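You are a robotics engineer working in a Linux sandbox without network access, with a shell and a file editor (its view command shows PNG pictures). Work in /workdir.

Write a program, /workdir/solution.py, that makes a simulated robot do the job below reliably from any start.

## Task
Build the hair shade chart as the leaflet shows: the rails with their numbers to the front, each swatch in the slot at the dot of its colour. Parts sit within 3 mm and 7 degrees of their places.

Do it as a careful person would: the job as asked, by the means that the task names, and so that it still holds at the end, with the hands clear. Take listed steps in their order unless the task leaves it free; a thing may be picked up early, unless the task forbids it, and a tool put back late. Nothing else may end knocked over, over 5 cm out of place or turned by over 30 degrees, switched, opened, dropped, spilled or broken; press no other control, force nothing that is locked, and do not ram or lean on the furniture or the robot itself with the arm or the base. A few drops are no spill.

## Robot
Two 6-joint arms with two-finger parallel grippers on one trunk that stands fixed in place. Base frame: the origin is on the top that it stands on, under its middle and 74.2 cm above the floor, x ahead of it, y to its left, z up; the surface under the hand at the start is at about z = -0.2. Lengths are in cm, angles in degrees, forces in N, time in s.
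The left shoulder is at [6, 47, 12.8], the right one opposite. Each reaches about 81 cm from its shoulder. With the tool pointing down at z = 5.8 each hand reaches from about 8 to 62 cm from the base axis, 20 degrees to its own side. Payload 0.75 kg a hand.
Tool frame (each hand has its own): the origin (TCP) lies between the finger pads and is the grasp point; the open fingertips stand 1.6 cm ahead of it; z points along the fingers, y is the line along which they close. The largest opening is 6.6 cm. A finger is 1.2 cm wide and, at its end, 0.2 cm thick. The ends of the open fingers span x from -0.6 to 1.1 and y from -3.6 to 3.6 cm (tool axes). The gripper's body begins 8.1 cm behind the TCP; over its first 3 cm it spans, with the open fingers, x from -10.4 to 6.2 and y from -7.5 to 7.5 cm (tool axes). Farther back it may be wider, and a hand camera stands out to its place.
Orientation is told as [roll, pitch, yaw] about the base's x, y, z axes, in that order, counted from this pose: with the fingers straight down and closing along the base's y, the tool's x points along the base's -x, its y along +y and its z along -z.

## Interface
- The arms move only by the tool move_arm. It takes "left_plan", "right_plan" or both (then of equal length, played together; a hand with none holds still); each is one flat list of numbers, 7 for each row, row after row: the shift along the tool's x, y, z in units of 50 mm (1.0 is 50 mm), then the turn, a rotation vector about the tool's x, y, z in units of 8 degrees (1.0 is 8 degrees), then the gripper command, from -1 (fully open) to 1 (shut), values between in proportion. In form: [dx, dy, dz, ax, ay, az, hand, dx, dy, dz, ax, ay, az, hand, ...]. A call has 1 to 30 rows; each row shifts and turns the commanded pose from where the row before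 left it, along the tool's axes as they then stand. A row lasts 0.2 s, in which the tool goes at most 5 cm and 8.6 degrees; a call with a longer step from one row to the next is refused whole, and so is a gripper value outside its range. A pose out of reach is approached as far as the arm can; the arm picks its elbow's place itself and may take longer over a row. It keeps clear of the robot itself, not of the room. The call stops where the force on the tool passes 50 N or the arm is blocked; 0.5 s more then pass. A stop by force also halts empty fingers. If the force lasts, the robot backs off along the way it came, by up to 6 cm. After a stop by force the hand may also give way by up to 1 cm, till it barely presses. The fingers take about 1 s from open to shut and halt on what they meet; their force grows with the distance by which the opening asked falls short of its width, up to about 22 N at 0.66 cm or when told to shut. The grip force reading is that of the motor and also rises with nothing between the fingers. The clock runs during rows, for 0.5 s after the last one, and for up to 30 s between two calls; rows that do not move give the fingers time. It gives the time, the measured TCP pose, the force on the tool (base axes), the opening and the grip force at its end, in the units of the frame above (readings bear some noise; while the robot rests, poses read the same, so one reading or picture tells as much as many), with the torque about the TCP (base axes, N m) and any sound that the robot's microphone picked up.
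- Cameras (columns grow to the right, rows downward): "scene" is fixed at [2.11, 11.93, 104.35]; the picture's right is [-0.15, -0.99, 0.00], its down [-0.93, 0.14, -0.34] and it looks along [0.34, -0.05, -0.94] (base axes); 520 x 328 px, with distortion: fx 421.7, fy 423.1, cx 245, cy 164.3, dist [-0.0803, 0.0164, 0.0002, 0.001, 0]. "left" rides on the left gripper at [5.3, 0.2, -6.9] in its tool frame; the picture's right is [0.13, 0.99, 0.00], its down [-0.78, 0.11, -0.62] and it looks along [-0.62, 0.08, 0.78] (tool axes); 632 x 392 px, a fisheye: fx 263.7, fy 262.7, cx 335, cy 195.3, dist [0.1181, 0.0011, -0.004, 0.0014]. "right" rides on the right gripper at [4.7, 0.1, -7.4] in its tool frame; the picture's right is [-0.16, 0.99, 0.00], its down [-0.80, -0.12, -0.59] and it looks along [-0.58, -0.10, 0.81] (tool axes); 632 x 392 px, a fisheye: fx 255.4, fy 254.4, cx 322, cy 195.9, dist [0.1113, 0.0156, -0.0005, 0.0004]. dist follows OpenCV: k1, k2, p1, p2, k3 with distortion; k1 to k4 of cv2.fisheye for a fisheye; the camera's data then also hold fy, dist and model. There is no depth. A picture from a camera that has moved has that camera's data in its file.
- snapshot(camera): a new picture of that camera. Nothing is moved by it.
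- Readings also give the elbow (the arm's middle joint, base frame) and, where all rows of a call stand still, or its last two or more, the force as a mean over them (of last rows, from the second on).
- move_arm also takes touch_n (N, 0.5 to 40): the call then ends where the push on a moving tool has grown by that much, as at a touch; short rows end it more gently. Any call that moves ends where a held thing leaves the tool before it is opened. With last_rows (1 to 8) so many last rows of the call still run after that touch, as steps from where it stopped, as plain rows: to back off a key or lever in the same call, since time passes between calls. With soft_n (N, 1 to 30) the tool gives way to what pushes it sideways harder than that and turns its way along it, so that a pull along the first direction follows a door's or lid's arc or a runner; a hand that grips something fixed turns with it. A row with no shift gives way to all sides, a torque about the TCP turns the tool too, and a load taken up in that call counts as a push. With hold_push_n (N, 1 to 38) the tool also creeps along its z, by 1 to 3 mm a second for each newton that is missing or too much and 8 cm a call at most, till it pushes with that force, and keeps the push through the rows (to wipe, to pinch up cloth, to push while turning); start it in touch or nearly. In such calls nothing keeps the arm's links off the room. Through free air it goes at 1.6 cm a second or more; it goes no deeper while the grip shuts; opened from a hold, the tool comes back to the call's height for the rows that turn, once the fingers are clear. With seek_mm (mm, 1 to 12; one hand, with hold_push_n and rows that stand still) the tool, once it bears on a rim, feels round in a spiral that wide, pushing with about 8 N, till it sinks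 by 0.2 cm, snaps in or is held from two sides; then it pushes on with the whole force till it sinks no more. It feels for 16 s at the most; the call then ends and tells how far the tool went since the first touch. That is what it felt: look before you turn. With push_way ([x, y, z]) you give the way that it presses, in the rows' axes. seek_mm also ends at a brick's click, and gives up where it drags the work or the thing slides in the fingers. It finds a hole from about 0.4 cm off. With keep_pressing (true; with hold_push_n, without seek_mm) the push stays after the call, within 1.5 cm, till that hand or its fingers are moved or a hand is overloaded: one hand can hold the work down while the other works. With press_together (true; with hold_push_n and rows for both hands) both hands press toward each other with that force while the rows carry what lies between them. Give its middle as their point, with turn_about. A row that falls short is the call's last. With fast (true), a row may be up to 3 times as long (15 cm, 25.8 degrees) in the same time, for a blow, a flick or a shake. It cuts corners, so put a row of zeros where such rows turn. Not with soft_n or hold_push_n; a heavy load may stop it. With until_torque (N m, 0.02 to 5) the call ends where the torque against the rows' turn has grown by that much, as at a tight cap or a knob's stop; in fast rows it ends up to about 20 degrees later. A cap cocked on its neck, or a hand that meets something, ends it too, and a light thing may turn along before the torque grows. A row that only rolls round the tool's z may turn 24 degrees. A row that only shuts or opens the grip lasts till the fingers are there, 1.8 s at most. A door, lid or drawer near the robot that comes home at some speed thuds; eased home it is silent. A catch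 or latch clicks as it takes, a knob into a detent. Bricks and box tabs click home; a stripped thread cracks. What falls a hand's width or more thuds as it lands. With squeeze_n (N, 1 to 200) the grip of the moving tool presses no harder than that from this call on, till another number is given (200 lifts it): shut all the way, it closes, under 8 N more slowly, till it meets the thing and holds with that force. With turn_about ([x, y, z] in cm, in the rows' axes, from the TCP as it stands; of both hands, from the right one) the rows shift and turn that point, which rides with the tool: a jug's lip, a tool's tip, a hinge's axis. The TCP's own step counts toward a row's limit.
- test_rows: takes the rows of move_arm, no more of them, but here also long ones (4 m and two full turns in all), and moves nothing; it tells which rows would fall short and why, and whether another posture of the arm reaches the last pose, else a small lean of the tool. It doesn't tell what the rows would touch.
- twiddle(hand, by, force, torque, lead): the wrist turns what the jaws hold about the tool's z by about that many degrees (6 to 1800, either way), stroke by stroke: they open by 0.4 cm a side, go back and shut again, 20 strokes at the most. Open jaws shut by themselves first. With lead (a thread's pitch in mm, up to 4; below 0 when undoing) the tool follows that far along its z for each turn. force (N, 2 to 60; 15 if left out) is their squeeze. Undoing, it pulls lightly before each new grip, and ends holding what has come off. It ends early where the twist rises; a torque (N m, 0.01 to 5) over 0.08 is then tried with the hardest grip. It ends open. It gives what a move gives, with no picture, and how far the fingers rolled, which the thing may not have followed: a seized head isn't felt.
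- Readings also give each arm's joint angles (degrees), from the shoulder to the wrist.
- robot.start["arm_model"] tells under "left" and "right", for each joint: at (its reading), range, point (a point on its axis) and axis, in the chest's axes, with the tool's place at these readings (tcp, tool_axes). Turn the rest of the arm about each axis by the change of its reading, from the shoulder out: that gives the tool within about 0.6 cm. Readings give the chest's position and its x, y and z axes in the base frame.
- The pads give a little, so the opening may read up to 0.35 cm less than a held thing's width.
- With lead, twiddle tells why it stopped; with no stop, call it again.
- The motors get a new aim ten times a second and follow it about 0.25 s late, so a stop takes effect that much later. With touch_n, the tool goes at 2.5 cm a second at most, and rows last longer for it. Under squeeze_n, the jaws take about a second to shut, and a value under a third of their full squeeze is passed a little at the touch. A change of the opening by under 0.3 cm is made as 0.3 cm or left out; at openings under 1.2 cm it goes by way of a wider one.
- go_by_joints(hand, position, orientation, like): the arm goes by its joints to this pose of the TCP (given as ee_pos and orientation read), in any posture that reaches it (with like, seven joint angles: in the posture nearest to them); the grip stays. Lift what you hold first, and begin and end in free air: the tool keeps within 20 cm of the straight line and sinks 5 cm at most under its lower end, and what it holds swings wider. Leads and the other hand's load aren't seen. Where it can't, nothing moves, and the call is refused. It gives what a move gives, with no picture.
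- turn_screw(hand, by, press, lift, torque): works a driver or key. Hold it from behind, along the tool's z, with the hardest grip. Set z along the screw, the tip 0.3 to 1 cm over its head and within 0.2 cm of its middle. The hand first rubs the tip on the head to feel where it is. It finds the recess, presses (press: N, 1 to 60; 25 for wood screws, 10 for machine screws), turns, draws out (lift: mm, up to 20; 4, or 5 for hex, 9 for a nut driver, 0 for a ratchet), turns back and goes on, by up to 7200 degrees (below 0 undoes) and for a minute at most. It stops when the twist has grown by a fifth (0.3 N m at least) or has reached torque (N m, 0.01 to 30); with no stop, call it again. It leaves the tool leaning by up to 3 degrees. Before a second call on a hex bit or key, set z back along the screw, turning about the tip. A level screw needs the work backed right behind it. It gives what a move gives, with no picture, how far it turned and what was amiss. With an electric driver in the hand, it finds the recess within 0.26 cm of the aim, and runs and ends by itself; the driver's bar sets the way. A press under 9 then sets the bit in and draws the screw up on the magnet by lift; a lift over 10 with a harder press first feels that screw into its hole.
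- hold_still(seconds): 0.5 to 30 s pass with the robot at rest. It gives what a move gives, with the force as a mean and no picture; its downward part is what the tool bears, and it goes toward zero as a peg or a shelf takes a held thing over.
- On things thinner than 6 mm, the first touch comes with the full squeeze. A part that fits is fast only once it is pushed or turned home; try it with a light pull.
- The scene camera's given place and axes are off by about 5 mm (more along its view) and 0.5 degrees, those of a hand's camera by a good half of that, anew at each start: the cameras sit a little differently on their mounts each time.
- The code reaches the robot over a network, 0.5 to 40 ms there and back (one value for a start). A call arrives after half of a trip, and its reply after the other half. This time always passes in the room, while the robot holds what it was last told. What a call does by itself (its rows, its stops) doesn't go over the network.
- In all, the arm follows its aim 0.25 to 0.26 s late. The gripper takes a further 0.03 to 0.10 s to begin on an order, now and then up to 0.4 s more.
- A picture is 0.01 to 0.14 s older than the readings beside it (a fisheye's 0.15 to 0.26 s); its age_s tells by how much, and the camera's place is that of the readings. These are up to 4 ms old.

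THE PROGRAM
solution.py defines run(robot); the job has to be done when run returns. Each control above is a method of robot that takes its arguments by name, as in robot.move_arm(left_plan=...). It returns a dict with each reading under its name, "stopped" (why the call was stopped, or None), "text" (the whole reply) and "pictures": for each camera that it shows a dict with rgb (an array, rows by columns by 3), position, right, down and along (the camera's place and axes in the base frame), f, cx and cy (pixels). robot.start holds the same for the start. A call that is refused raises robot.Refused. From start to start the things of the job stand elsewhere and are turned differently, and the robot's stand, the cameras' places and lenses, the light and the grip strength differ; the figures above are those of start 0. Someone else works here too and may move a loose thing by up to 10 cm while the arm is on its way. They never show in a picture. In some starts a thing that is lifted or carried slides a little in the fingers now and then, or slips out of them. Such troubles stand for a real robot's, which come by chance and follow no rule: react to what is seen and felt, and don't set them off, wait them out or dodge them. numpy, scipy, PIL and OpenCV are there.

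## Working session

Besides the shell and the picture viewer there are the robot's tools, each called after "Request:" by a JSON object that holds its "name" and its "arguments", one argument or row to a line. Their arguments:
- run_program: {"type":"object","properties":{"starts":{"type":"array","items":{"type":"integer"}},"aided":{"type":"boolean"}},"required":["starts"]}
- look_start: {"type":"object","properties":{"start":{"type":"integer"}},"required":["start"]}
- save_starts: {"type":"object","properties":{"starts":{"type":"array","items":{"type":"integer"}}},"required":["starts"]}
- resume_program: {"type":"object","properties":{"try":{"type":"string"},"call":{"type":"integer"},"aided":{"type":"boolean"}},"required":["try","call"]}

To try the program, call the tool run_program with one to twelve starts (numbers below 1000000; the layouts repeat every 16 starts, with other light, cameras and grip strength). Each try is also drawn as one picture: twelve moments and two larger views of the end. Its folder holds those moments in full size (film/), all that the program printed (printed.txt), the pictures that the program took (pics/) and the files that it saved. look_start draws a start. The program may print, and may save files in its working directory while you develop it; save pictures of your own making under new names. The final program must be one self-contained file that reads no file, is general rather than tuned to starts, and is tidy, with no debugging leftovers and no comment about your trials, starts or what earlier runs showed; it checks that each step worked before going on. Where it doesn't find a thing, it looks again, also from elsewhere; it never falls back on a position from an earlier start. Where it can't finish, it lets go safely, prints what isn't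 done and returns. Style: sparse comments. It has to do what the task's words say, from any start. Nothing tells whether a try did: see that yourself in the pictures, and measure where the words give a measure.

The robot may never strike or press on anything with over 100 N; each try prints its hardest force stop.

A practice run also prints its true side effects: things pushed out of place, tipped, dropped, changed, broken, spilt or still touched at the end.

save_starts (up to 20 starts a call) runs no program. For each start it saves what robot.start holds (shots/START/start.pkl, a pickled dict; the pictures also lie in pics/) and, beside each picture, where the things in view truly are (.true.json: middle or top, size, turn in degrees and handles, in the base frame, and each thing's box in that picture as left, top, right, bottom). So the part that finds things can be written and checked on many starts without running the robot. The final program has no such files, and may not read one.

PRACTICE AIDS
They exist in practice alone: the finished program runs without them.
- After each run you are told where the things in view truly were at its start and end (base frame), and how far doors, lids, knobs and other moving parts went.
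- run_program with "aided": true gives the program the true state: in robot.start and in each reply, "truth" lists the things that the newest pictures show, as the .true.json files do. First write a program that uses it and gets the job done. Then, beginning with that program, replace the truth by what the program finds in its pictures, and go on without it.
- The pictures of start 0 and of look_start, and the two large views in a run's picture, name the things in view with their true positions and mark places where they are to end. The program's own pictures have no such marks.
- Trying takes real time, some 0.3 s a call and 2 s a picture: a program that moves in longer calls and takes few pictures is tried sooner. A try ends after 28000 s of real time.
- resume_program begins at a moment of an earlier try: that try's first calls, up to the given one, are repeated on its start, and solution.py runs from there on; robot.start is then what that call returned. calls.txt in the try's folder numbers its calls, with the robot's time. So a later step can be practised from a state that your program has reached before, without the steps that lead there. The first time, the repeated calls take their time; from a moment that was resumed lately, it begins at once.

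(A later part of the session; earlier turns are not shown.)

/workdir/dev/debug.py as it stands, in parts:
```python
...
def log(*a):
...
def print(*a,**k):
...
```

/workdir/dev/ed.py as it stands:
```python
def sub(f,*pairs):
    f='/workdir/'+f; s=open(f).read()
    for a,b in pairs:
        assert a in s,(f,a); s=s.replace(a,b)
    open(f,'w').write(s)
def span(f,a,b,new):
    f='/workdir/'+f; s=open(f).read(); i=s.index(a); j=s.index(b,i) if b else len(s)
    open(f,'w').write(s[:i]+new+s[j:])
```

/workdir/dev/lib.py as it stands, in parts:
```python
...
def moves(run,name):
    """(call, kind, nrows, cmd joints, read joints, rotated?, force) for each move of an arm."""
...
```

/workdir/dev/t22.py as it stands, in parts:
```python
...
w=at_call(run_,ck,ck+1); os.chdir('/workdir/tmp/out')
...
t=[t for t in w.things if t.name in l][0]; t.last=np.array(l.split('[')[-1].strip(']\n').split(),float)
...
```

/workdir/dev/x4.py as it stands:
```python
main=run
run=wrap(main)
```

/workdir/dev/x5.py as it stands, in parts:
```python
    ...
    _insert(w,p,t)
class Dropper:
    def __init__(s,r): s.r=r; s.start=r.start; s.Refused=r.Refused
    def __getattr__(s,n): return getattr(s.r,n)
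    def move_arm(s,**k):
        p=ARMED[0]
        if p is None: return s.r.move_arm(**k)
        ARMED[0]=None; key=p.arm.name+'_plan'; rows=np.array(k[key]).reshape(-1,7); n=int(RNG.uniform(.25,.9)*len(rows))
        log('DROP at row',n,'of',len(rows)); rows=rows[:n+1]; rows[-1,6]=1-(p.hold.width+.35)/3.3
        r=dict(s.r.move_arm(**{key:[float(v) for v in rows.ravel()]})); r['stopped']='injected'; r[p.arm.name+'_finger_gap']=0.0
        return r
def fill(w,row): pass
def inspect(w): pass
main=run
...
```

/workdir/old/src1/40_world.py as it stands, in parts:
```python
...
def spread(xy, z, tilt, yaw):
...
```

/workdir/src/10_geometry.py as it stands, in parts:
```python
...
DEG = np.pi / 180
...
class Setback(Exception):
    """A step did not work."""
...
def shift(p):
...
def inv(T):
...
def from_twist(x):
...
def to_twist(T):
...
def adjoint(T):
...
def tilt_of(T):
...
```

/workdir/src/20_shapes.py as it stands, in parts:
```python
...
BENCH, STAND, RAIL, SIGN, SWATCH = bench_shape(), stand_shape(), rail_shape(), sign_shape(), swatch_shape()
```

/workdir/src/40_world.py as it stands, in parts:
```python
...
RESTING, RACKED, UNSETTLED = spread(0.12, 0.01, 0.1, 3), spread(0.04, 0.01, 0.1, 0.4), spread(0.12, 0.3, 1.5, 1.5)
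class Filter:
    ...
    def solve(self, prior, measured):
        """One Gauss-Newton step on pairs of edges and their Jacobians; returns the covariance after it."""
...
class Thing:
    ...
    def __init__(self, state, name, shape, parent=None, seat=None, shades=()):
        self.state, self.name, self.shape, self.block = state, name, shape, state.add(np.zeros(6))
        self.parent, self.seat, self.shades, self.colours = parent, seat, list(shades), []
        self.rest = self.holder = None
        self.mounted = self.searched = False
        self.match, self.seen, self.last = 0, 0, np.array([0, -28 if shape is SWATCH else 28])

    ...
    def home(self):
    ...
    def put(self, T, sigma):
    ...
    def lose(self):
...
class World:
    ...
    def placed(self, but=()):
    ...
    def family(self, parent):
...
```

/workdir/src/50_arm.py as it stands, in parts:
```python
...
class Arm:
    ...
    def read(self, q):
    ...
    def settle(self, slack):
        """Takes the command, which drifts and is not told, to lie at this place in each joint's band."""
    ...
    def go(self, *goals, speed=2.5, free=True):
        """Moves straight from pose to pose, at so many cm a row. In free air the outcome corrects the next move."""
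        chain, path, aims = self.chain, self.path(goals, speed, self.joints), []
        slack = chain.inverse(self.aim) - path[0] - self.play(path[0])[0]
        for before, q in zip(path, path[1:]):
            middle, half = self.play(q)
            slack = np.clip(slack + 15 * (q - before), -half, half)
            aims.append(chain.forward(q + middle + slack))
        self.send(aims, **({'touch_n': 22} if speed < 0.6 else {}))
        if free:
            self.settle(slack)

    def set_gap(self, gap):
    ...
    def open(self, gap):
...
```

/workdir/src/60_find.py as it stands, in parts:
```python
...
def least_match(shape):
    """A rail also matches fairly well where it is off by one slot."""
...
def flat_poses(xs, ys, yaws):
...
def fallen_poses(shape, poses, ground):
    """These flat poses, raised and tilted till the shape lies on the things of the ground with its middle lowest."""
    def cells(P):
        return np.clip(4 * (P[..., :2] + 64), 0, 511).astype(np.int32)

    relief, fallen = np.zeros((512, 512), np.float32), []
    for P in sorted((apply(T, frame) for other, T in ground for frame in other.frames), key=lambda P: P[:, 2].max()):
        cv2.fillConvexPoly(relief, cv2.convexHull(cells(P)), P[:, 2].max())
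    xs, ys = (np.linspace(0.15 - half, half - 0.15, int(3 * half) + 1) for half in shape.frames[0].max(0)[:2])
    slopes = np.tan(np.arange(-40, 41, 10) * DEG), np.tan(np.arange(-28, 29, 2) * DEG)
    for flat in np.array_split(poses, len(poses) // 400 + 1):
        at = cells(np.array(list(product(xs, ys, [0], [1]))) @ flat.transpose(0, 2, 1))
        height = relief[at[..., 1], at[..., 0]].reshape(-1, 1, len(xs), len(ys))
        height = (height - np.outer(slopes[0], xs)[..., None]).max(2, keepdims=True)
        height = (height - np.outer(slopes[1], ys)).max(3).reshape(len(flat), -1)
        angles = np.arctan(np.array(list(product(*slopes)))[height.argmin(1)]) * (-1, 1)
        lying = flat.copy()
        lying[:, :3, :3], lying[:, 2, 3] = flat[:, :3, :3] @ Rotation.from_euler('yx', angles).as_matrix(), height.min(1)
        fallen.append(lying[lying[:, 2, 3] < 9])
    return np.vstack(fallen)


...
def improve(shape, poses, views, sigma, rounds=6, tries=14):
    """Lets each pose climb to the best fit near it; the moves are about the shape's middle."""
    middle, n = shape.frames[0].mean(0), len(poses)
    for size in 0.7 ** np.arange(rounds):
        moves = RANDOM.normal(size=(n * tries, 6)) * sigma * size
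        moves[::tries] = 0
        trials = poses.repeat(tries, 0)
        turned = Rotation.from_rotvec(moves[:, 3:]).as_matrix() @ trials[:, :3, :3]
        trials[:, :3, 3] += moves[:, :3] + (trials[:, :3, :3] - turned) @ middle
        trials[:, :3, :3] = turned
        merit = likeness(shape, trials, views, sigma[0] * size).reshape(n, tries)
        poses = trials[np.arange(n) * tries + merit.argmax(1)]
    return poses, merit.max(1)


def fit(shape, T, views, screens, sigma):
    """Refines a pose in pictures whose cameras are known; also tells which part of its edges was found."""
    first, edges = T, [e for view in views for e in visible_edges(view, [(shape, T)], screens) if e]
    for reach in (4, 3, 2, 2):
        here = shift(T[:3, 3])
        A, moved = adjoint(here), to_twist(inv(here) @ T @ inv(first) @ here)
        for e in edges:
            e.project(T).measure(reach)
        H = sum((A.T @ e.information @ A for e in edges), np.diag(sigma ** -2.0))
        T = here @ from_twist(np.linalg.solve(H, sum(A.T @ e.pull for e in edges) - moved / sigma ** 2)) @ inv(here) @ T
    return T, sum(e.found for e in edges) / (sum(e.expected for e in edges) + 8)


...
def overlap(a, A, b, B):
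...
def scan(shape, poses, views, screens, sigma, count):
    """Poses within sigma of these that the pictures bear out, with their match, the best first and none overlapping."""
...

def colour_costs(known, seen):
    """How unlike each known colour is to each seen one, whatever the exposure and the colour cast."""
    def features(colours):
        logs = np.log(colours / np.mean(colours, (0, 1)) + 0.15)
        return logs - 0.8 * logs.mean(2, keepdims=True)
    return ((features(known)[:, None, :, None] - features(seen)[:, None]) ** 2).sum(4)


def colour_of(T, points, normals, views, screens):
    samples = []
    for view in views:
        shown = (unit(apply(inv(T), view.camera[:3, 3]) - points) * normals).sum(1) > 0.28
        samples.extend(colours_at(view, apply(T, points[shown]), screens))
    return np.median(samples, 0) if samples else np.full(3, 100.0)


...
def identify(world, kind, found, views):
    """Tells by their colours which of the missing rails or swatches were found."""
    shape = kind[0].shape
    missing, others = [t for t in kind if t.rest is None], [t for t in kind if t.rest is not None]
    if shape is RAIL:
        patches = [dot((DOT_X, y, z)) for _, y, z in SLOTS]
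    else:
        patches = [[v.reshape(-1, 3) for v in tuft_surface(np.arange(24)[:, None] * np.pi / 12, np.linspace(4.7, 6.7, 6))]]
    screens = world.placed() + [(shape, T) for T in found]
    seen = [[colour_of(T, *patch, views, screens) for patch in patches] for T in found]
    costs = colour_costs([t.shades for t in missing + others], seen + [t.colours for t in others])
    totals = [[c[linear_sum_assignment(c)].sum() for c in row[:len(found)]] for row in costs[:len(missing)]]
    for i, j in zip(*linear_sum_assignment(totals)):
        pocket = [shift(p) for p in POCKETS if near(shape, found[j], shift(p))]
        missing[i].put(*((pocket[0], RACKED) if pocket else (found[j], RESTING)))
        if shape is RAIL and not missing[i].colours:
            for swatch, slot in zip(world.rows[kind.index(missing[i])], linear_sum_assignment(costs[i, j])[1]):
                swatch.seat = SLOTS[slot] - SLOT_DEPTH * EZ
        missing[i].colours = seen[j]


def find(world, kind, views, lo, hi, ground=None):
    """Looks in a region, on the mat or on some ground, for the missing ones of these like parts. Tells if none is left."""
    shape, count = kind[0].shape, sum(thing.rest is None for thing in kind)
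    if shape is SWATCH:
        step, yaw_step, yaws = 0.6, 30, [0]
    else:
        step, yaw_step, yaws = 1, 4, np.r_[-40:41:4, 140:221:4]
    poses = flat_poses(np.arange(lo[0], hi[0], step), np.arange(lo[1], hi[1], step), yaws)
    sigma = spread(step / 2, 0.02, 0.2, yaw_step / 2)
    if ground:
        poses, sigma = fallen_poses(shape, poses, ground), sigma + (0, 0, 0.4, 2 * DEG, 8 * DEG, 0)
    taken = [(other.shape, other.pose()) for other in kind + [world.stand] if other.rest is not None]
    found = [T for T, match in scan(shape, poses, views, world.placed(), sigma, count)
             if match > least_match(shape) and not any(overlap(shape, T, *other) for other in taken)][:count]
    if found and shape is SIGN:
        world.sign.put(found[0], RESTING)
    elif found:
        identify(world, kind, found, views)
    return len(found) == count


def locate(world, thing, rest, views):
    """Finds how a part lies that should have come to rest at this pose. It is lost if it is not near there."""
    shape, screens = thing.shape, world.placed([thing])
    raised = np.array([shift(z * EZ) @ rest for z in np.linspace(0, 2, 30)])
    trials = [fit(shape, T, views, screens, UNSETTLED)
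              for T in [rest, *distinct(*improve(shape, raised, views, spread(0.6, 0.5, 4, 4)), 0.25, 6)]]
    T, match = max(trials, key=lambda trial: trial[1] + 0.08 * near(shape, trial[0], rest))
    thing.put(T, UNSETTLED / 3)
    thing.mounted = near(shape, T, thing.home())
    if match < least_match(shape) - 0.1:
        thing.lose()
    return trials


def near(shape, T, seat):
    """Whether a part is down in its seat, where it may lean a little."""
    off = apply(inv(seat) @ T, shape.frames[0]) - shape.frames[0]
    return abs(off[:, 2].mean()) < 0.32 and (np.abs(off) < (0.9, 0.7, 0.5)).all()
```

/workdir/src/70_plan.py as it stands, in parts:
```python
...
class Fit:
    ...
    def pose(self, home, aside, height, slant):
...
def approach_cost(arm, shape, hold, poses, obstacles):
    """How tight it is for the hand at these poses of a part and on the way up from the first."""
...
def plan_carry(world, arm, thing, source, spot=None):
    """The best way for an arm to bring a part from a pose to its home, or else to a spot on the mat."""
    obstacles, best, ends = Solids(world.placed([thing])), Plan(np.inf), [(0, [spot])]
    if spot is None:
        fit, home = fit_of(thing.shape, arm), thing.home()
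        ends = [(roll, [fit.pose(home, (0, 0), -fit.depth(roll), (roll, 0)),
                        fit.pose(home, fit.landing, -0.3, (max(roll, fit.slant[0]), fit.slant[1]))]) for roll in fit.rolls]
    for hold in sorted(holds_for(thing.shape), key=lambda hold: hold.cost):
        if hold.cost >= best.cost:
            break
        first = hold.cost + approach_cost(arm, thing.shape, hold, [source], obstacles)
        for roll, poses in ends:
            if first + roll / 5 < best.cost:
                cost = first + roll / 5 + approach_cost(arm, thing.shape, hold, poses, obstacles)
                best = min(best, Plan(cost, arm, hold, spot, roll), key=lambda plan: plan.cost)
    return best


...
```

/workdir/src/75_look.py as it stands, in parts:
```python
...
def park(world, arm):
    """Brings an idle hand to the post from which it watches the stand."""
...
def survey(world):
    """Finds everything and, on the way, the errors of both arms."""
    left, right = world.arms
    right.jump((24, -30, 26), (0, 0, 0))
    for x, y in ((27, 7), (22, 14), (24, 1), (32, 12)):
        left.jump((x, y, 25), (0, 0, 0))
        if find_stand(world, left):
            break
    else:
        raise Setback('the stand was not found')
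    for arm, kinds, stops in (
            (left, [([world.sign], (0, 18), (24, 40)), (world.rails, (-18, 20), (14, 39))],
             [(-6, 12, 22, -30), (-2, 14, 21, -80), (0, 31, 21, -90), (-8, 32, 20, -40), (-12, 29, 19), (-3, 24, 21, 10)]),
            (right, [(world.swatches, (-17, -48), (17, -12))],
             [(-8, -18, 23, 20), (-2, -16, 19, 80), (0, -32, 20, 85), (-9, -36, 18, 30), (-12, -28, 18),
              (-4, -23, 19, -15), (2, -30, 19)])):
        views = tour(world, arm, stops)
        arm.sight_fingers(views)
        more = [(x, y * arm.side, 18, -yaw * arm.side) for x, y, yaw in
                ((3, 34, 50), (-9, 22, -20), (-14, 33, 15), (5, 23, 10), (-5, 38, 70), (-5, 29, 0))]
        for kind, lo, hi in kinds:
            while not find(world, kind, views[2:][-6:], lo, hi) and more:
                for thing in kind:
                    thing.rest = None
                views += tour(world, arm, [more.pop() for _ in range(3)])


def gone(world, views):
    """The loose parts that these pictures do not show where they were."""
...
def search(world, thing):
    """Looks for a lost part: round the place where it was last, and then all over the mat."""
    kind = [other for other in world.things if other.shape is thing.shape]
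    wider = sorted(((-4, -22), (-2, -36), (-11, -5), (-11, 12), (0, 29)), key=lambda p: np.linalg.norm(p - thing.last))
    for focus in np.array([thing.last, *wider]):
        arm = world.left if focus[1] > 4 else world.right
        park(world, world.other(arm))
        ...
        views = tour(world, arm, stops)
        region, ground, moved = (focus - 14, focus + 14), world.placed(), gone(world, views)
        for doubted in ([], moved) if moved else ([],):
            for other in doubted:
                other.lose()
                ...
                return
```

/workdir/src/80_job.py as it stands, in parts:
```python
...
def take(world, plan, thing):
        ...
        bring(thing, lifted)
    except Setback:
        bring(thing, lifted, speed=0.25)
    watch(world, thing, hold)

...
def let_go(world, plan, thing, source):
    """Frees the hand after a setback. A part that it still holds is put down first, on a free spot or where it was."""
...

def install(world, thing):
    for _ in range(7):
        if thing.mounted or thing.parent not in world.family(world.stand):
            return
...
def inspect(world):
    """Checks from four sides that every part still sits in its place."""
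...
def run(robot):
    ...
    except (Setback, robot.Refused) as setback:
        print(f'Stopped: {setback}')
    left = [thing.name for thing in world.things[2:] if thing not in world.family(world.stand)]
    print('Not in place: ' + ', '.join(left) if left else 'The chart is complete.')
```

```bash
cd /workdir && export OMP_NUM_THREADS=1 && cat > tmp/e.py <<'EOF'
exec(open('/workdir/dev/ed.py').read())
span('src/60_find.py','def find(world','def locate','''def find(world, kind, views, lo, hi, ground=None):
    """Looks in a region for the missing ones of these like parts, and tells whether none is left.

    With the ground given, they may be turned any way, and rails may lie on top of it.
    """
    shape, count = kind[0].shape, sum(thing.rest is None for thing in kind)
    if shape is SWATCH:
        step, yaw_step, yaws = 0.6, 30, [-45, 0, 45, 90] if ground else [0]
    else:
        step, yaw_step, yaws = 1, 4, np.r_[0:360:4] if ground else np.r_[-32:33:4, 148:213:4]
    poses = flat_poses(np.arange(lo[0], hi[0], step), np.arange(lo[1], hi[1], step), yaws)
    sigma = spread(step / 2, 0.02, 0.2, yaw_step / 2)
    if ground and shape is RAIL:
        poses = np.vstack([poses, fallen_poses(shape, poses, ground)])
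        sigma += (0, 0, 0.4, 2 * DEG, 8 * DEG, 0)
    taken = [(other.shape, other.pose()) for other in kind + [world.stand] if other.rest is not None]
    found = [T for T, match in scan(shape, poses, views, world.placed(), sigma, count)
             if match > least_match(shape) and not any(overlap(shape, T, *other) for other in taken)][:count]
    if found and shape is SIGN:
        world.sign.put(found[0], RESTING)
    elif found:
        identify(world, kind, found, views)
    return len(found) == count


''')
sub('src/60_find.py',("fallen.append(lying[lying[:, 2, 3] < 9])","fallen.append(lying[(0.3 < lying[:, 2, 3]) & (lying[:, 2, 3] < 9)])"),
("""        turned = Rotation.from_rotvec(moves[:, 3:]).as_matrix() @ trials[:, :3, :3]
""","""        turned = trials[:, :3, :3] @ Rotation.from_rotvec(moves[:, 3:]).as_matrix()
"""),
("""        here = shift(T[:3, 3])
        A, moved = adjoint(here), to_twist(inv(here) @ T @ inv(first) @ here)
""","""        A, moved = adjoint(T), to_twist(inv(first) @ T)
"""),
("T = here @ from_twist(np.linalg.solve(H, sum(A.T @ e.pull for e in edges) - moved / sigma ** 2)) @ inv(here) @ T","T = T @ from_twist(np.linalg.solve(H, sum(A.T @ e.pull for e in edges) - moved / sigma ** 2))"))
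span('src/75_look.py','        region, ground, moved',None,'''        ground, doubted = world.placed(), {other: other.pose() for other in gone(world, views)}
        for other in doubted:
            other.lose()
        find(world, kind, views, focus - 14, focus + 14, ground)
        if thing.seat is not None and thing.parent in world.family(world.stand):
            doubted[thing] = thing.home()
        for other, T in doubted.items():
            if other.rest is None:
                locate(world, other, T, views)
        if thing.rest is not None:
            return


''')
sub('src/50_arm.py',('''        if free:
            self.settle(slack)
''','''        if free and self.force[2] > 14:
            raise Setback('the hand is blocked')
        if free:
            self.settle(slack)
'''))
sub('src/40_world.py',("self.parent, self.seat, self.shades, self.colours = parent, seat, list(shades), []","self.parent, self.seat, self.shades, self.colours, self.failed_grips = parent, seat, list(shades), [], []"))
sub('src/70_plan.py',('''        first = hold.cost + approach_cost(arm, thing.shape, hold, [source], obstacles)
''','''        failures = sum(np.allclose(grip, hold.grip, atol=0.4) for grip in thing.failed_grips)
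        first = hold.cost + failures + approach_cost(arm, thing.shape, hold, [source], obstacles)
'''))
sub('src/80_job.py',('''    except Setback:
        let_go(''','''    except Setback:
        thing.failed_grips.append(plan.hold.grip)
        let_go('''),
('''def install(world, thing):
''','''def install(world, thing):
    thing.searched = False
'''),
('''        print(f'Stopped: {setback}')
''','''        print(f'Stopped: {setback}')
'''))
sub('dev/x5.py',('def inspect(w): pass','def inspect(w): park(w,w.left)'),
("n=int(RNG.uniform(.25,.9)*len(rows))","n=int(RNG.uniform(.3,.85)*len(rows))"),
("        ARMED[0]=None; key=p.arm.name+'_plan'; rows=np.array(k[key]).reshape(-1,7);","        key=p.arm.name+'_plan'; rows=np.array(k[key]).reshape(-1,7)\n        if LEFT[0]>40 and RNG.random()<.6: LEFT[0]-=30; return s.r.move_arm(**k)\n        ARMED[0]=None;"),
("class Dropper","LEFT=[0]\naround('send',lambda a,aims,**k:LEFT.__setitem__(0,len(aims)),None,Arm)\nclass Dropper"))
EOF
python3 tmp/e.py; bash dev/mk.sh dev/x5.py; python3 dev/t22.py 019_start110 73; python3 dev/t22.py 021_start121 168; python3 dev/t22.py 021_start122 148;  python3 dev/t22.py 021_start123 75; python3 dev/t22.py 021_start123 255; python3 dev/t22.py 021_start120 228
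```

```text
gone ['warm rail']
scan cpu 29 
   0.88 [-9.70 29.04 -0.01  0.08 -0.57 -0.00] 
   0.76 [-3.04 25.85  1.80 -0.11  1.07  8.16] 
   0.41 [ 10.84   8.82   7.32  14.37  38.25  21.91]
FOUND [-3.04 25.85  1.80 -0.11  1.07  8.16] left c-0.5 [-1.1, 0.0, 0.8] w1.7 sp0.8 lean 0 cam 1 roll 0 
gone []
scan cpu 29 
   0.95 [-2.25 28.02  1.22  3.57  5.10 70.17] 
   0.79 [-9.69 29.06 -0.02 -0.02 -0.43 -0.03]
FOUND [-2.25 28.02  1.22  3.57  5.10 70.17] left c-0.5 [-1.1, 0.0, 0.8] w1.7 sp0.8 lean 0 cam 1 roll 0 
gone []
scan cpu 27 
   0.93 [ -2.65  27.31   1.26   5.72   3.95 110.13] 
   0.76 [-9.68 29.04 -0.02 -0.01 -0.33 -0.01]
FOUND [ -2.65  27.31   1.26   5.72   3.95 110.13] left c-0.5 [-1.1, 0.0, 0.8] w1.7 sp0.8 lean 0 cam 1 roll 0 
gone []
scan cpu 33 
   0.93 [ -2.80  27.90   1.80   0.41  -0.28 104.99] 
   0.81 [-9.69 29.03  0.02  0.09 -0.30  0.02] 
   0.73 [  4.38  28.07   0.02  -3.14  -0.39 171.22]
FOUND [ -2.80  27.90   1.80   0.41  -0.28 104.99] left c-0.5 [-1.1, 0.0, 0.8] w1.7 sp0.8 lean 0 cam 1 roll 0 
gone ['warm rail']
scan cpu 23 
   0.63 [ 3.89  2.30  7.34  7.60 -2.83 -1.65] 
   0.43 [ 13.54  -7.54   4.53 -14.14  48.87 -14.68] 
   0.38 [10.43 13.12  6.25 -5.55 57.73 -7.51]
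FOUND [ 3.68 -2.05  6.97  9.32 -0.87 -1.22] right c0.8 [-1.1, 0.0, 0.8] w1.7 sp0.8 lean 0 cam 1 roll 6 
gone []
scan cpu 27 
   0.98 [ 1.97  3.86  5.37  0.08 -4.18 -2.31] 
   0.89 [-4.98  0.01  1.12 -1.20 -1.51  0.02] 
   0.73 [  11.49    6.71    4.97   89.75    4.38  150.99]
FOUND [ 1.97  3.86  5.37  0.08 -4.18 -2.31] left c9.9 [-1.1, 0.0, 0.8] w1.7 sp0.8 lean 0 cam 1 roll 6 
```

```bash
cd /workdir && export OMP_NUM_THREADS=1 && cat > tmp/e.py <<'EOF'
exec(open('/workdir/dev/ed.py').read())
sub('src/60_find.py',('''             if match > least_match(shape) and not any(overlap(shape, T, *other) for other in taken)][:count]
''','''             if match > min(least_match(shape), 0.62) and tilt_of(T) < 50
             and not any(overlap(shape, T, *other) for other in taken)][:count]
'''),
('''def near(shape''','''def found_at_home(world, thing, views):
    if thing.seat is not None and thing.parent in world.family(world.stand):
        locate(world, thing, thing.home(), views)
        if not thing.mounted:
            thing.lose()
    return thing.mounted


def near(shape'''))
span('src/75_look.py','        if thing.seat is not None',None,'''        for other, T in doubted.items():
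            if other.rest is None:
                locate(world, other, T, views)
        if thing.rest is not None or found_at_home(world, thing, views):
            return


''')
EOF
python3 tmp/e.py; bash dev/mk.sh dev/x5.py; python3 dev/t22.py 021_start123 255;  python3 dev/smoke.py dev/x4.py 008_start1 | tail -1
```

```text
gone ['warm rail']
scan cpu 23 
   0.63 [ 3.89  2.30  7.34  7.60 -2.83 -1.65] 
   0.43 [ 13.54  -7.54   4.53 -14.14  48.87 -14.68] 
   0.38 [10.43 13.12  6.25 -5.55 57.73 -7.51]
not found
The chart is complete.
```

```bash
cd /workdir && export OMP_NUM_THREADS=1 && cat > tmp/e.py <<'EOF'
exec(open('/workdir/dev/ed.py').read())
span('src/60_find.py','def colour_costs','def colour_of','''def hues(colours, whole_set):
    """Colours told against the mean of their whole set, which takes out the exposure and the colour cast."""
    logs = np.log(colours / np.mean(whole_set, (0, 1)) + 0.15)
    return logs - 0.8 * logs.mean(2, keepdims=True)


''')
sub('src/60_find.py',('''    shape = kind[0].shape
    missing, others = [t for t in kind if t.rest is None], [t for t in kind if t.rest is not None]
''','''    shape, missing = kind[0].shape, [thing for thing in kind if thing.rest is None]
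'''),
('''    costs = colour_costs([t.shades for t in missing + others], seen + [t.colours for t in others])
    totals = [[c[linear_sum_assignment(c)].sum() for c in row[:len(found)]] for row in costs[:len(missing)]]
''','''    wanted = hues([t.shades for t in missing], [t.shades for t in kind])
    costs = ((wanted[:, None, :, None] - hues(seen, [t.colours for t in kind if t.colours] or seen)[:, None]) ** 2).sum(4)
    totals = [[c[linear_sum_assignment(c)].sum() for c in row] for row in costs]
'''))
sub('src/75_look.py',("thing.rest = None\n","thing.rest, thing.colours = None, []\n"))
EOF
python3 tmp/e.py; bash dev/mk.sh dev/x5.py; python3 dev/t22.py 021_start123 255; cat dev/t17.py
```

```text
gone ['warm rail']
scan cpu 23 
   0.63 [ 3.89  2.30  7.34  7.60 -2.83 -1.65] 
   0.43 [ 13.54  -7.54   4.53 -14.14  48.87 -14.68] 
   0.38 [10.43 13.12  6.25 -5.55 57.73 -7.51]
FOUND [ 3.89  2.30  7.34  7.60 -2.83 -1.65] right c0.8 [-1.1, 0.0, 0.8] w1.7 sp0.8 lean 0 cam 1 roll 6 
exec(open('/workdir/dev/lib.py').read())
names=[n for r in SHADES.values() for n in r]
def feat(c,b=.2,o=.15):
    c=np.array(c,float); l=np.log(c/np.mean(c,(0,1))+o); return (l-(1-b)*l.mean(2,keepdims=True))[:,0]
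cur=[]
around('colour_costs',None,lambda r,k,s:cur.append((k,s)))
def sc(r,shape,poses,views,screens,step,ys,count):
    r=[x for x in r if not overlap(shape,x[0],STAND,np.eye(4))]
    M.append('(%.2f %.2f)'%(r[min(len(r),count)-1][1],r[count][1] if len(r)>count else 0))
around('scan',None,sc)
D={}
for run in sys.argv[2:]:
    LOGF[0]=io.StringIO(); cur=[]; M=[]
    rep=Replay(run); w=World(rep)
    try: survey(w)
    except Exception as e: _print(run,repr(e)); continue
    k,s=cur[1]; K,S=feat(k),feat(s); C=((K[:,None]-S[None])**2).sum(2); i,j=linear_sum_assignment(C); S=S[j]
    m=min((((K[a]-K[c])@(S[a]-S[c]))/((K[a]-K[c])@(K[a]-K[c])),names[a],names[c]) for a,c in combinations(range(15),2))
    D[run]=np.array(s)[j,0]; _print(run,*M,'%.2f'%m[0],*m[1:])
pickle.dump(D,open(sys.argv[1],'wb'))
```

Request:
{"name": "run_program", "arguments": {
  "starts": [124,125,126,127,129],
  "aided": true
}}

```text
start 124: the program ran to its end; ended at 1151 s after 380 calls; force stops 0; side effects: none; picture: runs/022_start124/film.png
truly, at the start (base frame, cm): header sign middle [39.4, 27.9, 5.5], turned 100.0 degrees; natural shade rail middle [25.2, 25.5, 1.2], turned 100.0 degrees; hair swatch middle [44.7, -22.5, 3.7], turned -81.0 degrees; hair swatch middle [30.2, -34.4, 3.7], turned -80.0 degrees; hair swatch middle [41.6, -18.0, 3.7], turned 85.0 degrees; hair swatch middle [28.7, -25.3, 3.7], turned -80.0 degrees; hair swatch middle [47.1, -36.1, 3.7], turned 100.0 degrees; warm shade rail middle [30.9, 27.5, 1.2], turned 102.0 degrees; hair swatch middle [37.5, -28.4, 3.7], turned -80.0 degrees; hair swatch middle [35.9, -19.4, 3.7], turned 96.0 degrees; hair swatch middle [29.4, -29.8, 3.7], turned -80.0 degrees; hair swatch middle [31.0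, -38.9, 3.7], turned -80.0 degrees; hair swatch middle [38.3, -33.0, 3.7], turned -80.0 degrees; cool shade rail middle [18.6, 24.3, 1.2], turned -80.0 degrees; hair swatch middle [43.4, -27.6, 3.7], turned -67.0 degrees; hair swatch middle [27.9, -20.8, 3.7], turned -80.0 degrees
truly, at the end (base frame, cm): header sign middle [41.1, 6.0, 11.5], turned -84.0 degrees; natural shade rail middle [27.9, 5.3, 3.5], turned -84.0 degrees; hair swatch middle [44.7, -22.5, 3.7], turned -81.0 degrees; hair swatch middle [30.2, -34.4, 3.7], turned -80.0 degrees; hair swatch middle [41.6, -18.0, 3.7], turned 85.0 degrees; hair swatch middle [28.7, -25.3, 3.7], turned -80.0 degrees; hair swatch middle [47.1, -36.1, 3.7], turned 100.0 degrees; warm shade rail middle [32.7, 5.6, 5.4], turned -84.0 degrees; hair swatch middle [37.5, -28.4, 3.7], turned -80.0 degrees; hair swatch middle [35.9, -19.4, 3.7], turned 96.0 degrees; hair swatch middle [29.4, -29.8, 3.7], turned -80.0 degrees; hair swatch middle [31.0, -38.9, 3.7], turned -80.0 degrees; hair swatch middle [38.2, -33.0, 3.7], turned -80.0 degrees; cool shade rail middle [36.0, 5.7, 7.3], turned -76.0 degrees; hair swatch middle [43.4, -27.6, 3.7], turned -67.0 degrees; hair swatch middle [27.9, -20.8, 3.7], turned -80.0 degrees
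natural rail: injected
natural rail: injected
warm rail: injected
warm rail: the warm rail is not where it was
warm rail: injected
cool rail: injected
cool rail: injected
cool rail: stopped in row 22 (left hand): the held thing left the tool; the commanded pose is now the measured one
Not in place: cool rail, black swatch, brown swatch, gold swatch, beige swatch, white swatch, red swatch, orange swatch, yellow swatch, pink swatch, cream swatch, purple swatch, blue swatch, teal swatch, green swatch, grey swatch

start 125: the program ran to its end; ended at 1460 s after 414 calls; force stops 0; side effects: none; picture: runs/022_start125/film.png
truly, at the start (base frame, cm): header sign middle [44.3, 32.2, 5.1], turned 96.0 degrees; natural shade rail middle [37.5, 32.4, 0.8], turned 89.0 degrees; hair swatch middle [37.8, -14.6, 3.3], turned -84.0 degrees; hair swatch middle [31.2, -29.1, 3.3], turned -84.0 degrees; hair swatch middle [43.7, -14.5, 3.3], turned 106.0 degrees; hair swatch middle [30.2, -20.0, 3.3], turned -84.0 degrees; hair swatch middle [39.3, -28.2, 3.3], turned -81.0 degrees; warm shade rail middle [29.8, 32.9, 0.8], turned 102.0 degrees; hair swatch middle [37.6, -32.9, 3.3], turned -85.0 degrees; hair swatch middle [44.5, -19.9, 3.3], turned 93.0 degrees; hair swatch middle [30.7, -24.6, 3.3], turned -84.0 degrees; hair swatch middle [31.7, -33.7, 3.3], turned -84.0 degrees; hair swatch middle [47.3, -27.4, 3.3], turned 96.0 degrees; cool shade rail middle [23.4, 30.0, 0.8], turned -84.0 degrees; hair swatch middle [46.8, -22.8, 3.3], turned 102.0 degrees; hair swatch middle [29.7, -15.4, 3.3], turned -84.0 degrees
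truly, at the end (base frame, cm): header sign middle [43.8, 4.2, 10.1], turned 96.0 degrees; natural shade rail middle [28.8, 8.6, 3.1], turned -84.0 degrees; hair swatch middle [37.8, -14.6, 3.3], turned -84.0 degrees; hair swatch middle [31.2, -29.1, 3.3], turned -84.0 degrees; hair swatch middle [43.7, -14.6, 3.3], turned 106.0 degrees; hair swatch middle [30.2, -20.0, 3.3], turned -84.0 degrees; hair swatch middle [39.3, -28.3, 3.3], turned -81.0 degrees; warm shade rail middle [32.3, 3.5, 3.9], turned -84.0 degrees; hair swatch middle [37.6, -32.9, 3.3], turned -85.0 degrees; hair swatch middle [44.5, -19.9, 3.3], turned 93.0 degrees; hair swatch middle [30.7, -24.6, 3.3], turned -84.0 degrees; hair swatch middle [31.7, -33.7, 3.3], turned -84.0 degrees; hair swatch middle [47.3, -27.4, 3.3], turned 96.0 degrees; cool shade rail middle [40.3, 3.9, 6.0], turned -84.0 degrees; hair swatch middle [46.8, -22.8, 3.3], turned 102.0 degrees; hair swatch middle [29.7, -15.5, 3.3], turned -84.0 degrees
natural rail: injected
natural rail: injected
warm rail: injected
warm rail: injected
warm rail: the hand is blocked
warm rail: the hand is blocked
warm rail: the hand is blocked
warm rail: the warm rail is not where it was
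cool rail: injected
cool rail: injected
Not in place: natural rail, warm rail, black swatch, brown swatch, gold swatch, beige swatch, white swatch, red swatch, orange swatch, yellow swatch, pink swatch, cream swatch, purple swatch, blue swatch, teal swatch, green swatch, grey swatch

start 126: the program ran to its end; ended at 915 s after 347 calls; force stops 0; side effects: none; picture: runs/022_start126/film.png
truly, at the start (base frame, cm): header sign middle [51.9, 29.8, 5.5], turned 83.0 degrees; natural shade rail middle [45.4, 30.2, 1.2], turned -90.0 degrees; hair swatch middle [42.1, -24.5, 3.7], turned 83.0 degrees; hair swatch middle [25.4, -27.2, 3.7], turned -97.0 degrees; hair swatch middle [40.5, -15.4, 3.7], turned 90.0 degrees; hair swatch middle [26.5, -18.0, 3.7], turned -97.0 degrees; hair swatch middle [38.8, -33.3, 3.7], turned 96.0 degrees; warm shade rail middle [37.7, 30.6, 1.2], turned -97.0 degrees; hair swatch middle [34.0, -23.6, 3.7], turned -100.0 degrees; hair swatch middle [34.5, -19.0, 3.7], turned 80.0 degrees; hair swatch middle [25.9, -22.6, 3.7], turned -97.0 degrees; hair swatch middle [24.9, -31.7, 3.7], turned -97.0 degrees; hair swatch middle [35.1, -14.4, 3.7], turned 83.0 degrees; cool shade rail middle [31.0, 32.3, 1.2], turned -97.0 degrees; hair swatch middle [30.9, -32.6, 3.7], turned -98.0 degrees; hair swatch middle [27.0, -13.5, 3.7], turned -97.0 degrees
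truly, at the end (base frame, cm): header sign middle [44.8, 2.6, 10.4], turned 83.0 degrees; natural shade rail middle [32.2, 4.2, 2.5], turned -97.0 degrees; hair swatch middle [42.1, -24.5, 3.7], turned 83.0 degrees; hair swatch middle [25.4, -27.2, 3.7], turned -97.0 degrees; hair swatch middle [40.5, -15.4, 3.7], turned 90.0 degrees; hair swatch middle [26.5, -18.0, 3.7], turned -97.0 degrees; hair swatch middle [38.8, -33.3, 3.7], turned 96.0 degrees; warm shade rail middle [36.9, 3.7, 4.4], turned -97.0 degrees; hair swatch middle [34.0, -23.6, 3.7], turned -100.0 degrees; hair swatch middle [34.5, -19.0, 3.7], turned 80.0 degrees; hair swatch middle [25.9, -22.6, 3.7], turned -97.0 degrees; hair swatch middle [24.9, -31.7, 3.7], turned -97.0 degrees; hair swatch middle [35.1, -14.4, 3.7], turned 83.0 degrees; cool shade rail middle [41.7, 3.0, 6.3], turned -97.0 degrees; hair swatch middle [30.9, -32.7, 3.7], turned -98.0 degrees; hair swatch middle [27.0, -13.5, 3.7], turned -97.0 degrees
natural rail: injected
natural rail: injected
warm rail: the cool rail is not where it was
warm rail: injected
warm rail: injected
cool rail: injected
cool rail: injected
Not in place: black swatch, brown swatch, gold swatch, beige swatch, white swatch, red swatch, orange swatch, yellow swatch, pink swatch, cream swatch, purple swatch, blue swatch, teal swatch, green swatch, grey swatch

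start 127: the program ran to its end; ended at 856 s after 326 calls; force stops 0; side effects: the hand isn't clear of shade card; picture: runs/022_start127/film.png
truly, at the start (base frame, cm): header sign middle [40.0, 27.7, 6.0], turned 98.0 degrees; natural shade rail middle [33.2, 27.0, 1.6], turned 104.0 degrees; hair swatch middle [44.1, -23.4, 4.2], turned 98.0 degrees; hair swatch middle [29.2, -35.0, 4.2], turned -82.0 degrees; hair swatch middle [45.5, -32.6, 4.2], turned -83.0 degrees; hair swatch middle [27.8, -25.8, 4.2], turned -82.0 degrees; hair swatch middle [36.7, -29.2, 4.2], turned -82.0 degrees; warm shade rail middle [24.5, 27.1, 1.6], turned 98.0 degrees; hair swatch middle [35.9, -38.7, 4.2], turned 107.0 degrees; hair swatch middle [39.4, -33.1, 4.2], turned -70.0 degrees; hair swatch middle [28.5, -30.4, 4.2], turned -82.0 degrees; hair swatch middle [29.9, -39.6, 4.2], turned -82.0 degrees; hair swatch middle [46.2, -37.2, 4.2], turned -78.0 degrees; cool shade rail middle [18.9, 24.6, 1.6], turned -82.0 degrees; hair swatch middle [44.8, -28.0, 4.2], turned 98.0 degrees; hair swatch middle [27.1, -21.2, 4.2], turned -82.0 degrees
truly, at the end (base frame, cm): header sign middle [40.7, -0.6, 11.0], turned 98.0 degrees; natural shade rail middle [27.5, -2.5, 3.0], turned -81.0 degrees; hair swatch middle [44.1, -23.4, 4.2], turned 98.0 degrees; hair swatch middle [29.2, -35.1, 4.2], turned -82.0 degrees; hair swatch middle [45.5, -32.6, 4.2], turned -83.0 degrees; hair swatch middle [27.8, -25.8, 4.2], turned -82.0 degrees; hair swatch middle [36.7, -29.2, 4.2], turned -82.0 degrees; warm shade rail middle [32.3, -1.8, 4.9], turned -82.0 degrees; hair swatch middle [35.9, -38.7, 4.2], turned 107.0 degrees; hair swatch middle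 [39.4, -33.1, 4.2], turned -70.0 degrees; hair swatch middle [28.5, -30.4, 4.2], turned -82.0 degrees; hair swatch middle [29.9, -39.7, 4.2], turned -82.0 degrees; hair swatch middle [46.2, -37.2, 4.2], turned -78.0 degrees; cool shade rail middle [37.1, -1.2, 6.9], turned -82.0 degrees; hair swatch middle [44.8, -28.0, 4.2], turned 98.0 degrees; hair swatch middle [27.1, -21.2, 4.2], turned -82.0 degrees
natural rail: injected
natural rail: injected
warm rail: injected
warm rail: the warm rail is not where it was
warm rail: injected
cool rail: injected
cool rail: injected
Not in place: black swatch, brown swatch, gold swatch, beige swatch, white swatch, red swatch, orange swatch, yellow swatch, pink swatch, cream swatch, purple swatch, blue swatch, teal swatch, green swatch, grey swatch

start 129: the program ran to its end; ended at 1039 s after 337 calls; force stops 0; side effects: none; picture: runs/022_start129/film.png
truly, at the start (base frame, cm): header sign middle [43.7, 38.6, 5.3], turned 96.0 degrees; natural shade rail middle [37.5, 38.1, 0.9], turned 106.0 degrees; hair swatch middle [37.5, -18.3, 3.5], turned 96.0 degrees; hair swatch middle [29.7, -23.7, 3.5], turned -84.0 degrees; hair swatch middle [40.5, -25.5, 3.5], turned -110.0 degrees; hair swatch middle [28.8, -14.4, 3.5], turned -84.0 degrees; hair swatch middle [45.2, -12.8, 3.5], turned 96.0 degrees; warm shade rail middle [30.4, 37.5, 0.9], turned 98.0 degrees; hair swatch middle [48.6, -25.6, 3.5], turned 89.0 degrees; hair swatch middle [37.9, -22.9, 3.5], turned -84.0 degrees; hair swatch middle [29.2, -19.0, 3.5], turned -84.0 degrees; hair swatch middle [30.1, -28.3, 3.5], turned -84.0 degrees; hair swatch middle [36.6, -9.0, 3.5], turned 96.0 degrees; cool shade rail middle [22.4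, 36.6, 0.9], turned -84.0 degrees; hair swatch middle [46.1, -22.1, 3.5], turned -84.0 degrees; hair swatch middle [28.3, -9.8, 3.5], turned -84.0 degrees
truly, at the end (base frame, cm): header sign middle [42.8, 10.3, 10.3], turned 95.0 degrees; natural shade rail middle [17.7, 13.9, 0.5], turned -79.0 degrees; hair swatch middle [37.5, -18.3, 3.5], turned 96.0 degrees; hair swatch middle [29.7, -23.7, 3.5], turned -84.0 degrees; hair swatch middle [40.5, -25.5, 3.5], turned -110.0 degrees; hair swatch middle [28.8, -14.4, 3.5], turned -84.0 degrees; hair swatch middle [45.2, -12.8, 3.5], turned 96.0 degrees; warm shade rail middle [34.4, 9.4, 4.2], turned -84.0 degrees; hair swatch middle [48.6, -25.6, 3.5], turned 89.0 degrees; hair swatch middle [37.9, -22.9, 3.5], turned -84.0 degrees; hair swatch middle [29.2, -19.0, 3.5], turned -84.0 degrees; hair swatch middle [30.1, -28.3, 3.5], turned -84.0 degrees; hair swatch middle [36.6, -9.0, 3.5], turned 96.0 degrees; cool shade rail middle [39.3, 9.9, 6.1], turned -85.0 degrees; hair swatch middle [46.1, -22.1, 3.5], turned -84.0 degrees; hair swatch middle [28.3, -9.8, 3.5], turned -84.0 degrees
natural rail: injected
natural rail: injected
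warm rail: injected
warm rail: injected
cool rail: injected
cool rail: injected
Not in place: natural rail, black swatch, brown swatch, gold swatch, beige swatch, white swatch, red swatch, orange swatch, yellow swatch, pink swatch, cream swatch, purple swatch, blue swatch, teal swatch, green swatch, grey swatch
```

```bash
cd /workdir && for s in 124 125 127 129; do echo == $s; grep -E 'DROP|FOUND|=====|SETBACK|placed' runs/022_start$s/log.txt | grep -v injected | sed 's/ rail//; s/  */ /g; s/sp0.8 //; s/alt.* st/st/; s/=====//; s/DROP at row/D/' | cut -c1-90 | awk '{printf "%s; ", $0} /FOUND|placed/{print ""}' | tail -n +2; echo; done
```

```text
== 124
[67]  natural left c-0.5 [-1.1, 0.0, 0.8] w1.7 lean 0 cam 1 roll 0 ; [78] D 15 of 30; [92] FOUND [-1.16 27.68 -0.00 0.07 0.02 -1.16]; 
[92]  natural left c0.5 [-1.1, 0.0, 0.8] w1.7 lean 0 cam 1 roll 0 ; [101] D 14 of 29; [115] FOUND [-2.24 27.80 0.02 0.12 -0.10 0.27]; 
[115]  natural left c1.0 [-1.1, 4.4, 0.8] w1.7 lean 0 cam 1 roll 0 ; [155] placed natural HOME 0.90 [-0.08 -0.05 0.02 0.05 0.88 0.11] st [ 0.03 0.02 -0.15]; 
[155]  warm left c-0.5 [-1.1, 0.0, 0.8] w1.7 lean 0 cam 1 roll 0 ; [166] D 13 of 30; [180] FOUND [ -2.77 26.67 0.01 0.10 -0.22 177.63]; 
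[180]  warm left c0.5 [-1.1, 0.0, 0.8] w1.7 lean 0 cam 1 roll 0 ; [185] SETBACK warm: the warm rail is not where it was; [196] FOUND [ 4.68 28.51 -0.01 -0.15 -0.13 176.85]; 
[196]  warm left c1.0 [-1.1, 4.4, 0.8] w1.7 lean 0 cam 1 roll 0 ; [207] D 20 of 30; [221] FOUND [-1.19 21.71 2.02 -8.98 -0.86 -8.01]; 
[221]  warm left c1.5 [-1.1, 0.0, 0.8] w1.7 lean 0 cam 1 roll 0 ; [242] placed warm HOME 0.92 [ 0.04 0.03 -0.00 -0.05 -0.36 -0.01] st [ 0.02 -0.03 -0.02]; 
[242]  cool left c1.3 [-1.1, -0.1, 0.9] w1.7 lean 6 cam 1 roll 6 ; [252] D 24 of 30; [269] FOUND [ 3.55 2.22 6.08 -0.05 -33.00 -0.01]; 
[269]  cool right c3.3 [-1.1, 0.0, 0.8] w1.7 lean 0 cam 1 roll 6 ; [278] D 14 of 17; [292] FOUND [ 5.02 0.04 5.42 -0.00 -0.23 0.01]; 
[292]  cool left c29.0 [-1.1, 4.4, 0.8] w1.7 lean 0 cam 1 roll 6 ; [308] SETBACK cool: stopped in row 22 (left hand): the held thing left the tool; the comma; [380] FOUND False; 
[380] SETBACK Not in place: cool, black swatch, brown swatch, gold swatch, beige swatch, w; 
== 125
[68]  natural left c-0.5 [-1.1, 0.0, 0.8] w1.7 lean 0 cam 1 roll 0 ; [79] D 20 of 30; [103] FOUND [ -2.30 22.21 3.15 -1.36 -41.51 -1.73]; 
[113] FOUND [ -2.69 31.36 0.24 1.56 -2.58 -174.25]; 
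[113]  natural left c0.5 [-1.1, 0.0, 0.8] w1.7 lean 0 cam 1 roll 0 ; [122] D 18 of 30; [193] FOUND False; 
[193]  warm left c-0.5 [-1.1, 0.0, 0.8] w1.7 lean 0 cam 1 roll 0 ; [206] D 16 of 30; [220] FOUND [-1.29 27.60 -0.02 0.08 0.34 0.19]; 
[220]  warm left c0.5 [-1.1, 0.0, 0.8] w1.7 lean 0 cam 1 roll 0 ; [229] D 22 of 28; [246] FOUND [ -2.71 0.83 3.25 -0.01 -38.08 -0.03]; 
[246]  warm left c1.0 [-1.1, 4.4, 0.8] w1.7 lean 0 cam 1 roll 0 ; [252] SETBACK warm: the hand is blocked; [252]  warm left c1.5 [-1.1, 0.0, 0.8] w1.7 lean 0 cam 1 roll 0 ; [257] SETBACK warm: the hand is blocked; [257]  warm left c2.0 [-1.1, 4.4, 0.8] w1.7 lean 0 cam 1 roll 0 ; [260] SETBACK warm: the hand is blocked; [260]  warm left c2.5 [-1.1, 0.0, 0.8] w1.7 lean 0 cam 1 roll 0 ; [264] SETBACK warm: the warm rail is not where it was; [335] FOUND False; 
[335]  cool left c0.7 [-1.1, 0.0, 0.8] w1.7 lean 0 cam 1 roll 6 ; [346] D 20 of 30; [360] FOUND [ 0.58 8.72 4.55 5.00 2.11 -0.02]; 
[360]  cool left c1.7 [-1.1, 0.0, 0.8] w1.7 lean 0 cam 1 roll 6 ; [369] D 7 of 13; [386] FOUND [ 1.81 2.64 5.07 0.29 -43.85 -3.93]; 
[386]  cool left c2.2 [-1.1, 4.4, 0.8] w1.7 lean 0 cam 1 roll 6 ; [412] placed cool HOME 0.87 [-0.04 -0.02 -0.01 0.00 0.05 0.14] st [ 0.03 -0.00 -0.10]; 
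[414] SETBACK Not in place: natural, warm rail, black swatch, brown swatch, gold swatch, b; 
== 127
[65]  natural left c-0.5 [-1.1, 0.0, 0.8] w1.7 lean 0 cam 1 roll 0 ; [77] D 8 of 12; [94] FOUND [ -5.60 -0.13 2.48 -0.15 -36.44 -0.36]; 
[94]  natural right c0.5 [-1.1, 0.0, 0.8] w1.7 lean 0 cam 1 roll 0 ; [103] D 8 of 20; [117] FOUND [-9.46 -0.16 -0.04 -0.03 -0.28 -0.02]; 
[117]  natural left c1.0 [-1.1, 4.4, 0.8] w1.7 lean 0 cam 1 roll 0 ; [151] placed natural HOME 0.92 [ 0.04 -0.06 0.01 -0.00 -0.16 0.14] st [ 0.04 0.07 -0.25]; 
[151]  warm left c-0.4 [-1.1, 0.0, 0.8] w1.7 lean 0 cam 1 roll 0 ; [162] D 12 of 30; [176] FOUND [-0.95 27.59 -0.03 0.08 0.16 4.11]; 
[176]  warm left c0.6 [-1.1, 0.0, 0.8] w1.7 lean 0 cam 1 roll 0 ; [180] SETBACK warm: the warm rail is not where it was; [191] FOUND [ 7.72 27.96 -0.03 -0.01 0.02 -0.51]; 
[191]  warm left c1.0 [-1.1, 4.4, 0.8] w1.7 lean 0 cam 1 roll 0 ; [200] D 11 of 30; [214] FOUND [ 0.60 18.16 3.16 -14.48 1.29 -11.31]; 
[214]  warm left c1.6 [-1.1, 0.0, 0.8] w1.7 lean 0 cam 1 roll 0 ; [253] placed warm HOME 0.94 [ 0.05 0.04 -0.01 -0.05 -0.00 -0.06] st [ 0.03 -0.05 -0.03]; 
[253]  cool left c1.9 [-1.1, -0.1, 0.9] w1.7 lean 6 cam 1 roll 6 ; [263] D 14 of 30; [277] FOUND [-5.37 20.37 1.94 -9.04 -0.18 -0.16]; 
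[277]  cool left c2.2 [-1.1, 4.4, 0.8] w1.7 lean 0 cam 1 roll 6 ; [286] D 20 of 27; [303] FOUND [ 2.49 2.41 5.40 -0.14 -5.18 1.94]; 
[303]  cool right c1.7 [-1.1, 0.0, 0.8] w1.7 lean 0 cam 1 roll 6 ; [326] placed cool HOME 0.89 [-0.00 -0.01 -0.02 -0.02 0.02 0.05] st [ 0.00 -0.01 -0.07]; 
[326] SETBACK Not in place: black swatch, brown swatch, gold swatch, beige swatch, white s; 
== 129
[61]  natural left c-0.5 [-1.1, 0.0, 0.8] w1.7 lean 0 cam 1 roll 0 ; [72] D 21 of 30; [86] FOUND [-0.65 26.62 1.73 0.43 -0.28 -6.38]; 
[86]  natural left c0.5 [-1.1, 0.0, 0.8] w1.7 lean 0 cam 1 roll 0 ; [95] D 15 of 23; [170] FOUND False; 
[170]  warm left c-0.5 [-1.1, 0.0, 0.8] w1.7 lean 0 cam 1 roll 0 ; [183] D 18 of 30; [197] FOUND [-1.12 25.91 -0.03 -0.02 0.16 0.54]; 
[197]  warm left c0.5 [-1.1, 0.0, 0.8] w1.7 lean 0 cam 1 roll 0 ; [206] D 16 of 25; [222] FOUND [-2.02 6.22 3.39 0.08 -0.11 9.85]; 
[222]  warm left c1.0 [-1.1, 4.4, 0.8] w1.7 lean 0 cam 1 roll 0 ; [256] placed warm HOME 0.95 [-0.00 -0.01 -0.00 -0.00 -0.16 -0.16] st [ 0.03 0.04 0.03]; 
[256]  cool left c0.7 [-1.1, 0.0, 0.8] w1.7 lean 0 cam 1 roll 6 ; [265] D 21 of 28; [281] FOUND [ 2.51 3.45 5.41 -0.04 -5.22 2.19]; 
[281]  cool left c3.2 [-1.1, 4.4, 0.8] w1.7 lean 0 cam 1 roll 6 ; [293] D 7 of 10; [309] FOUND [ 4.56 0.04 6.53 0.09 -36.96 0.21]; 
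[309]  cool left c1.8 [-1.1, 0.0, 0.8] w1.7 lean 0 cam 1 roll 6 ; [335] placed cool HOME 0.92 [ 0.00 0.06 -0.02 -0.06 -0.04 -0.02] st [ 0.02 -0.02 0.00]; 
[337] SETBACK Not in place: natural, black swatch, brown swatch, gold swatch, beige swatch; 
```

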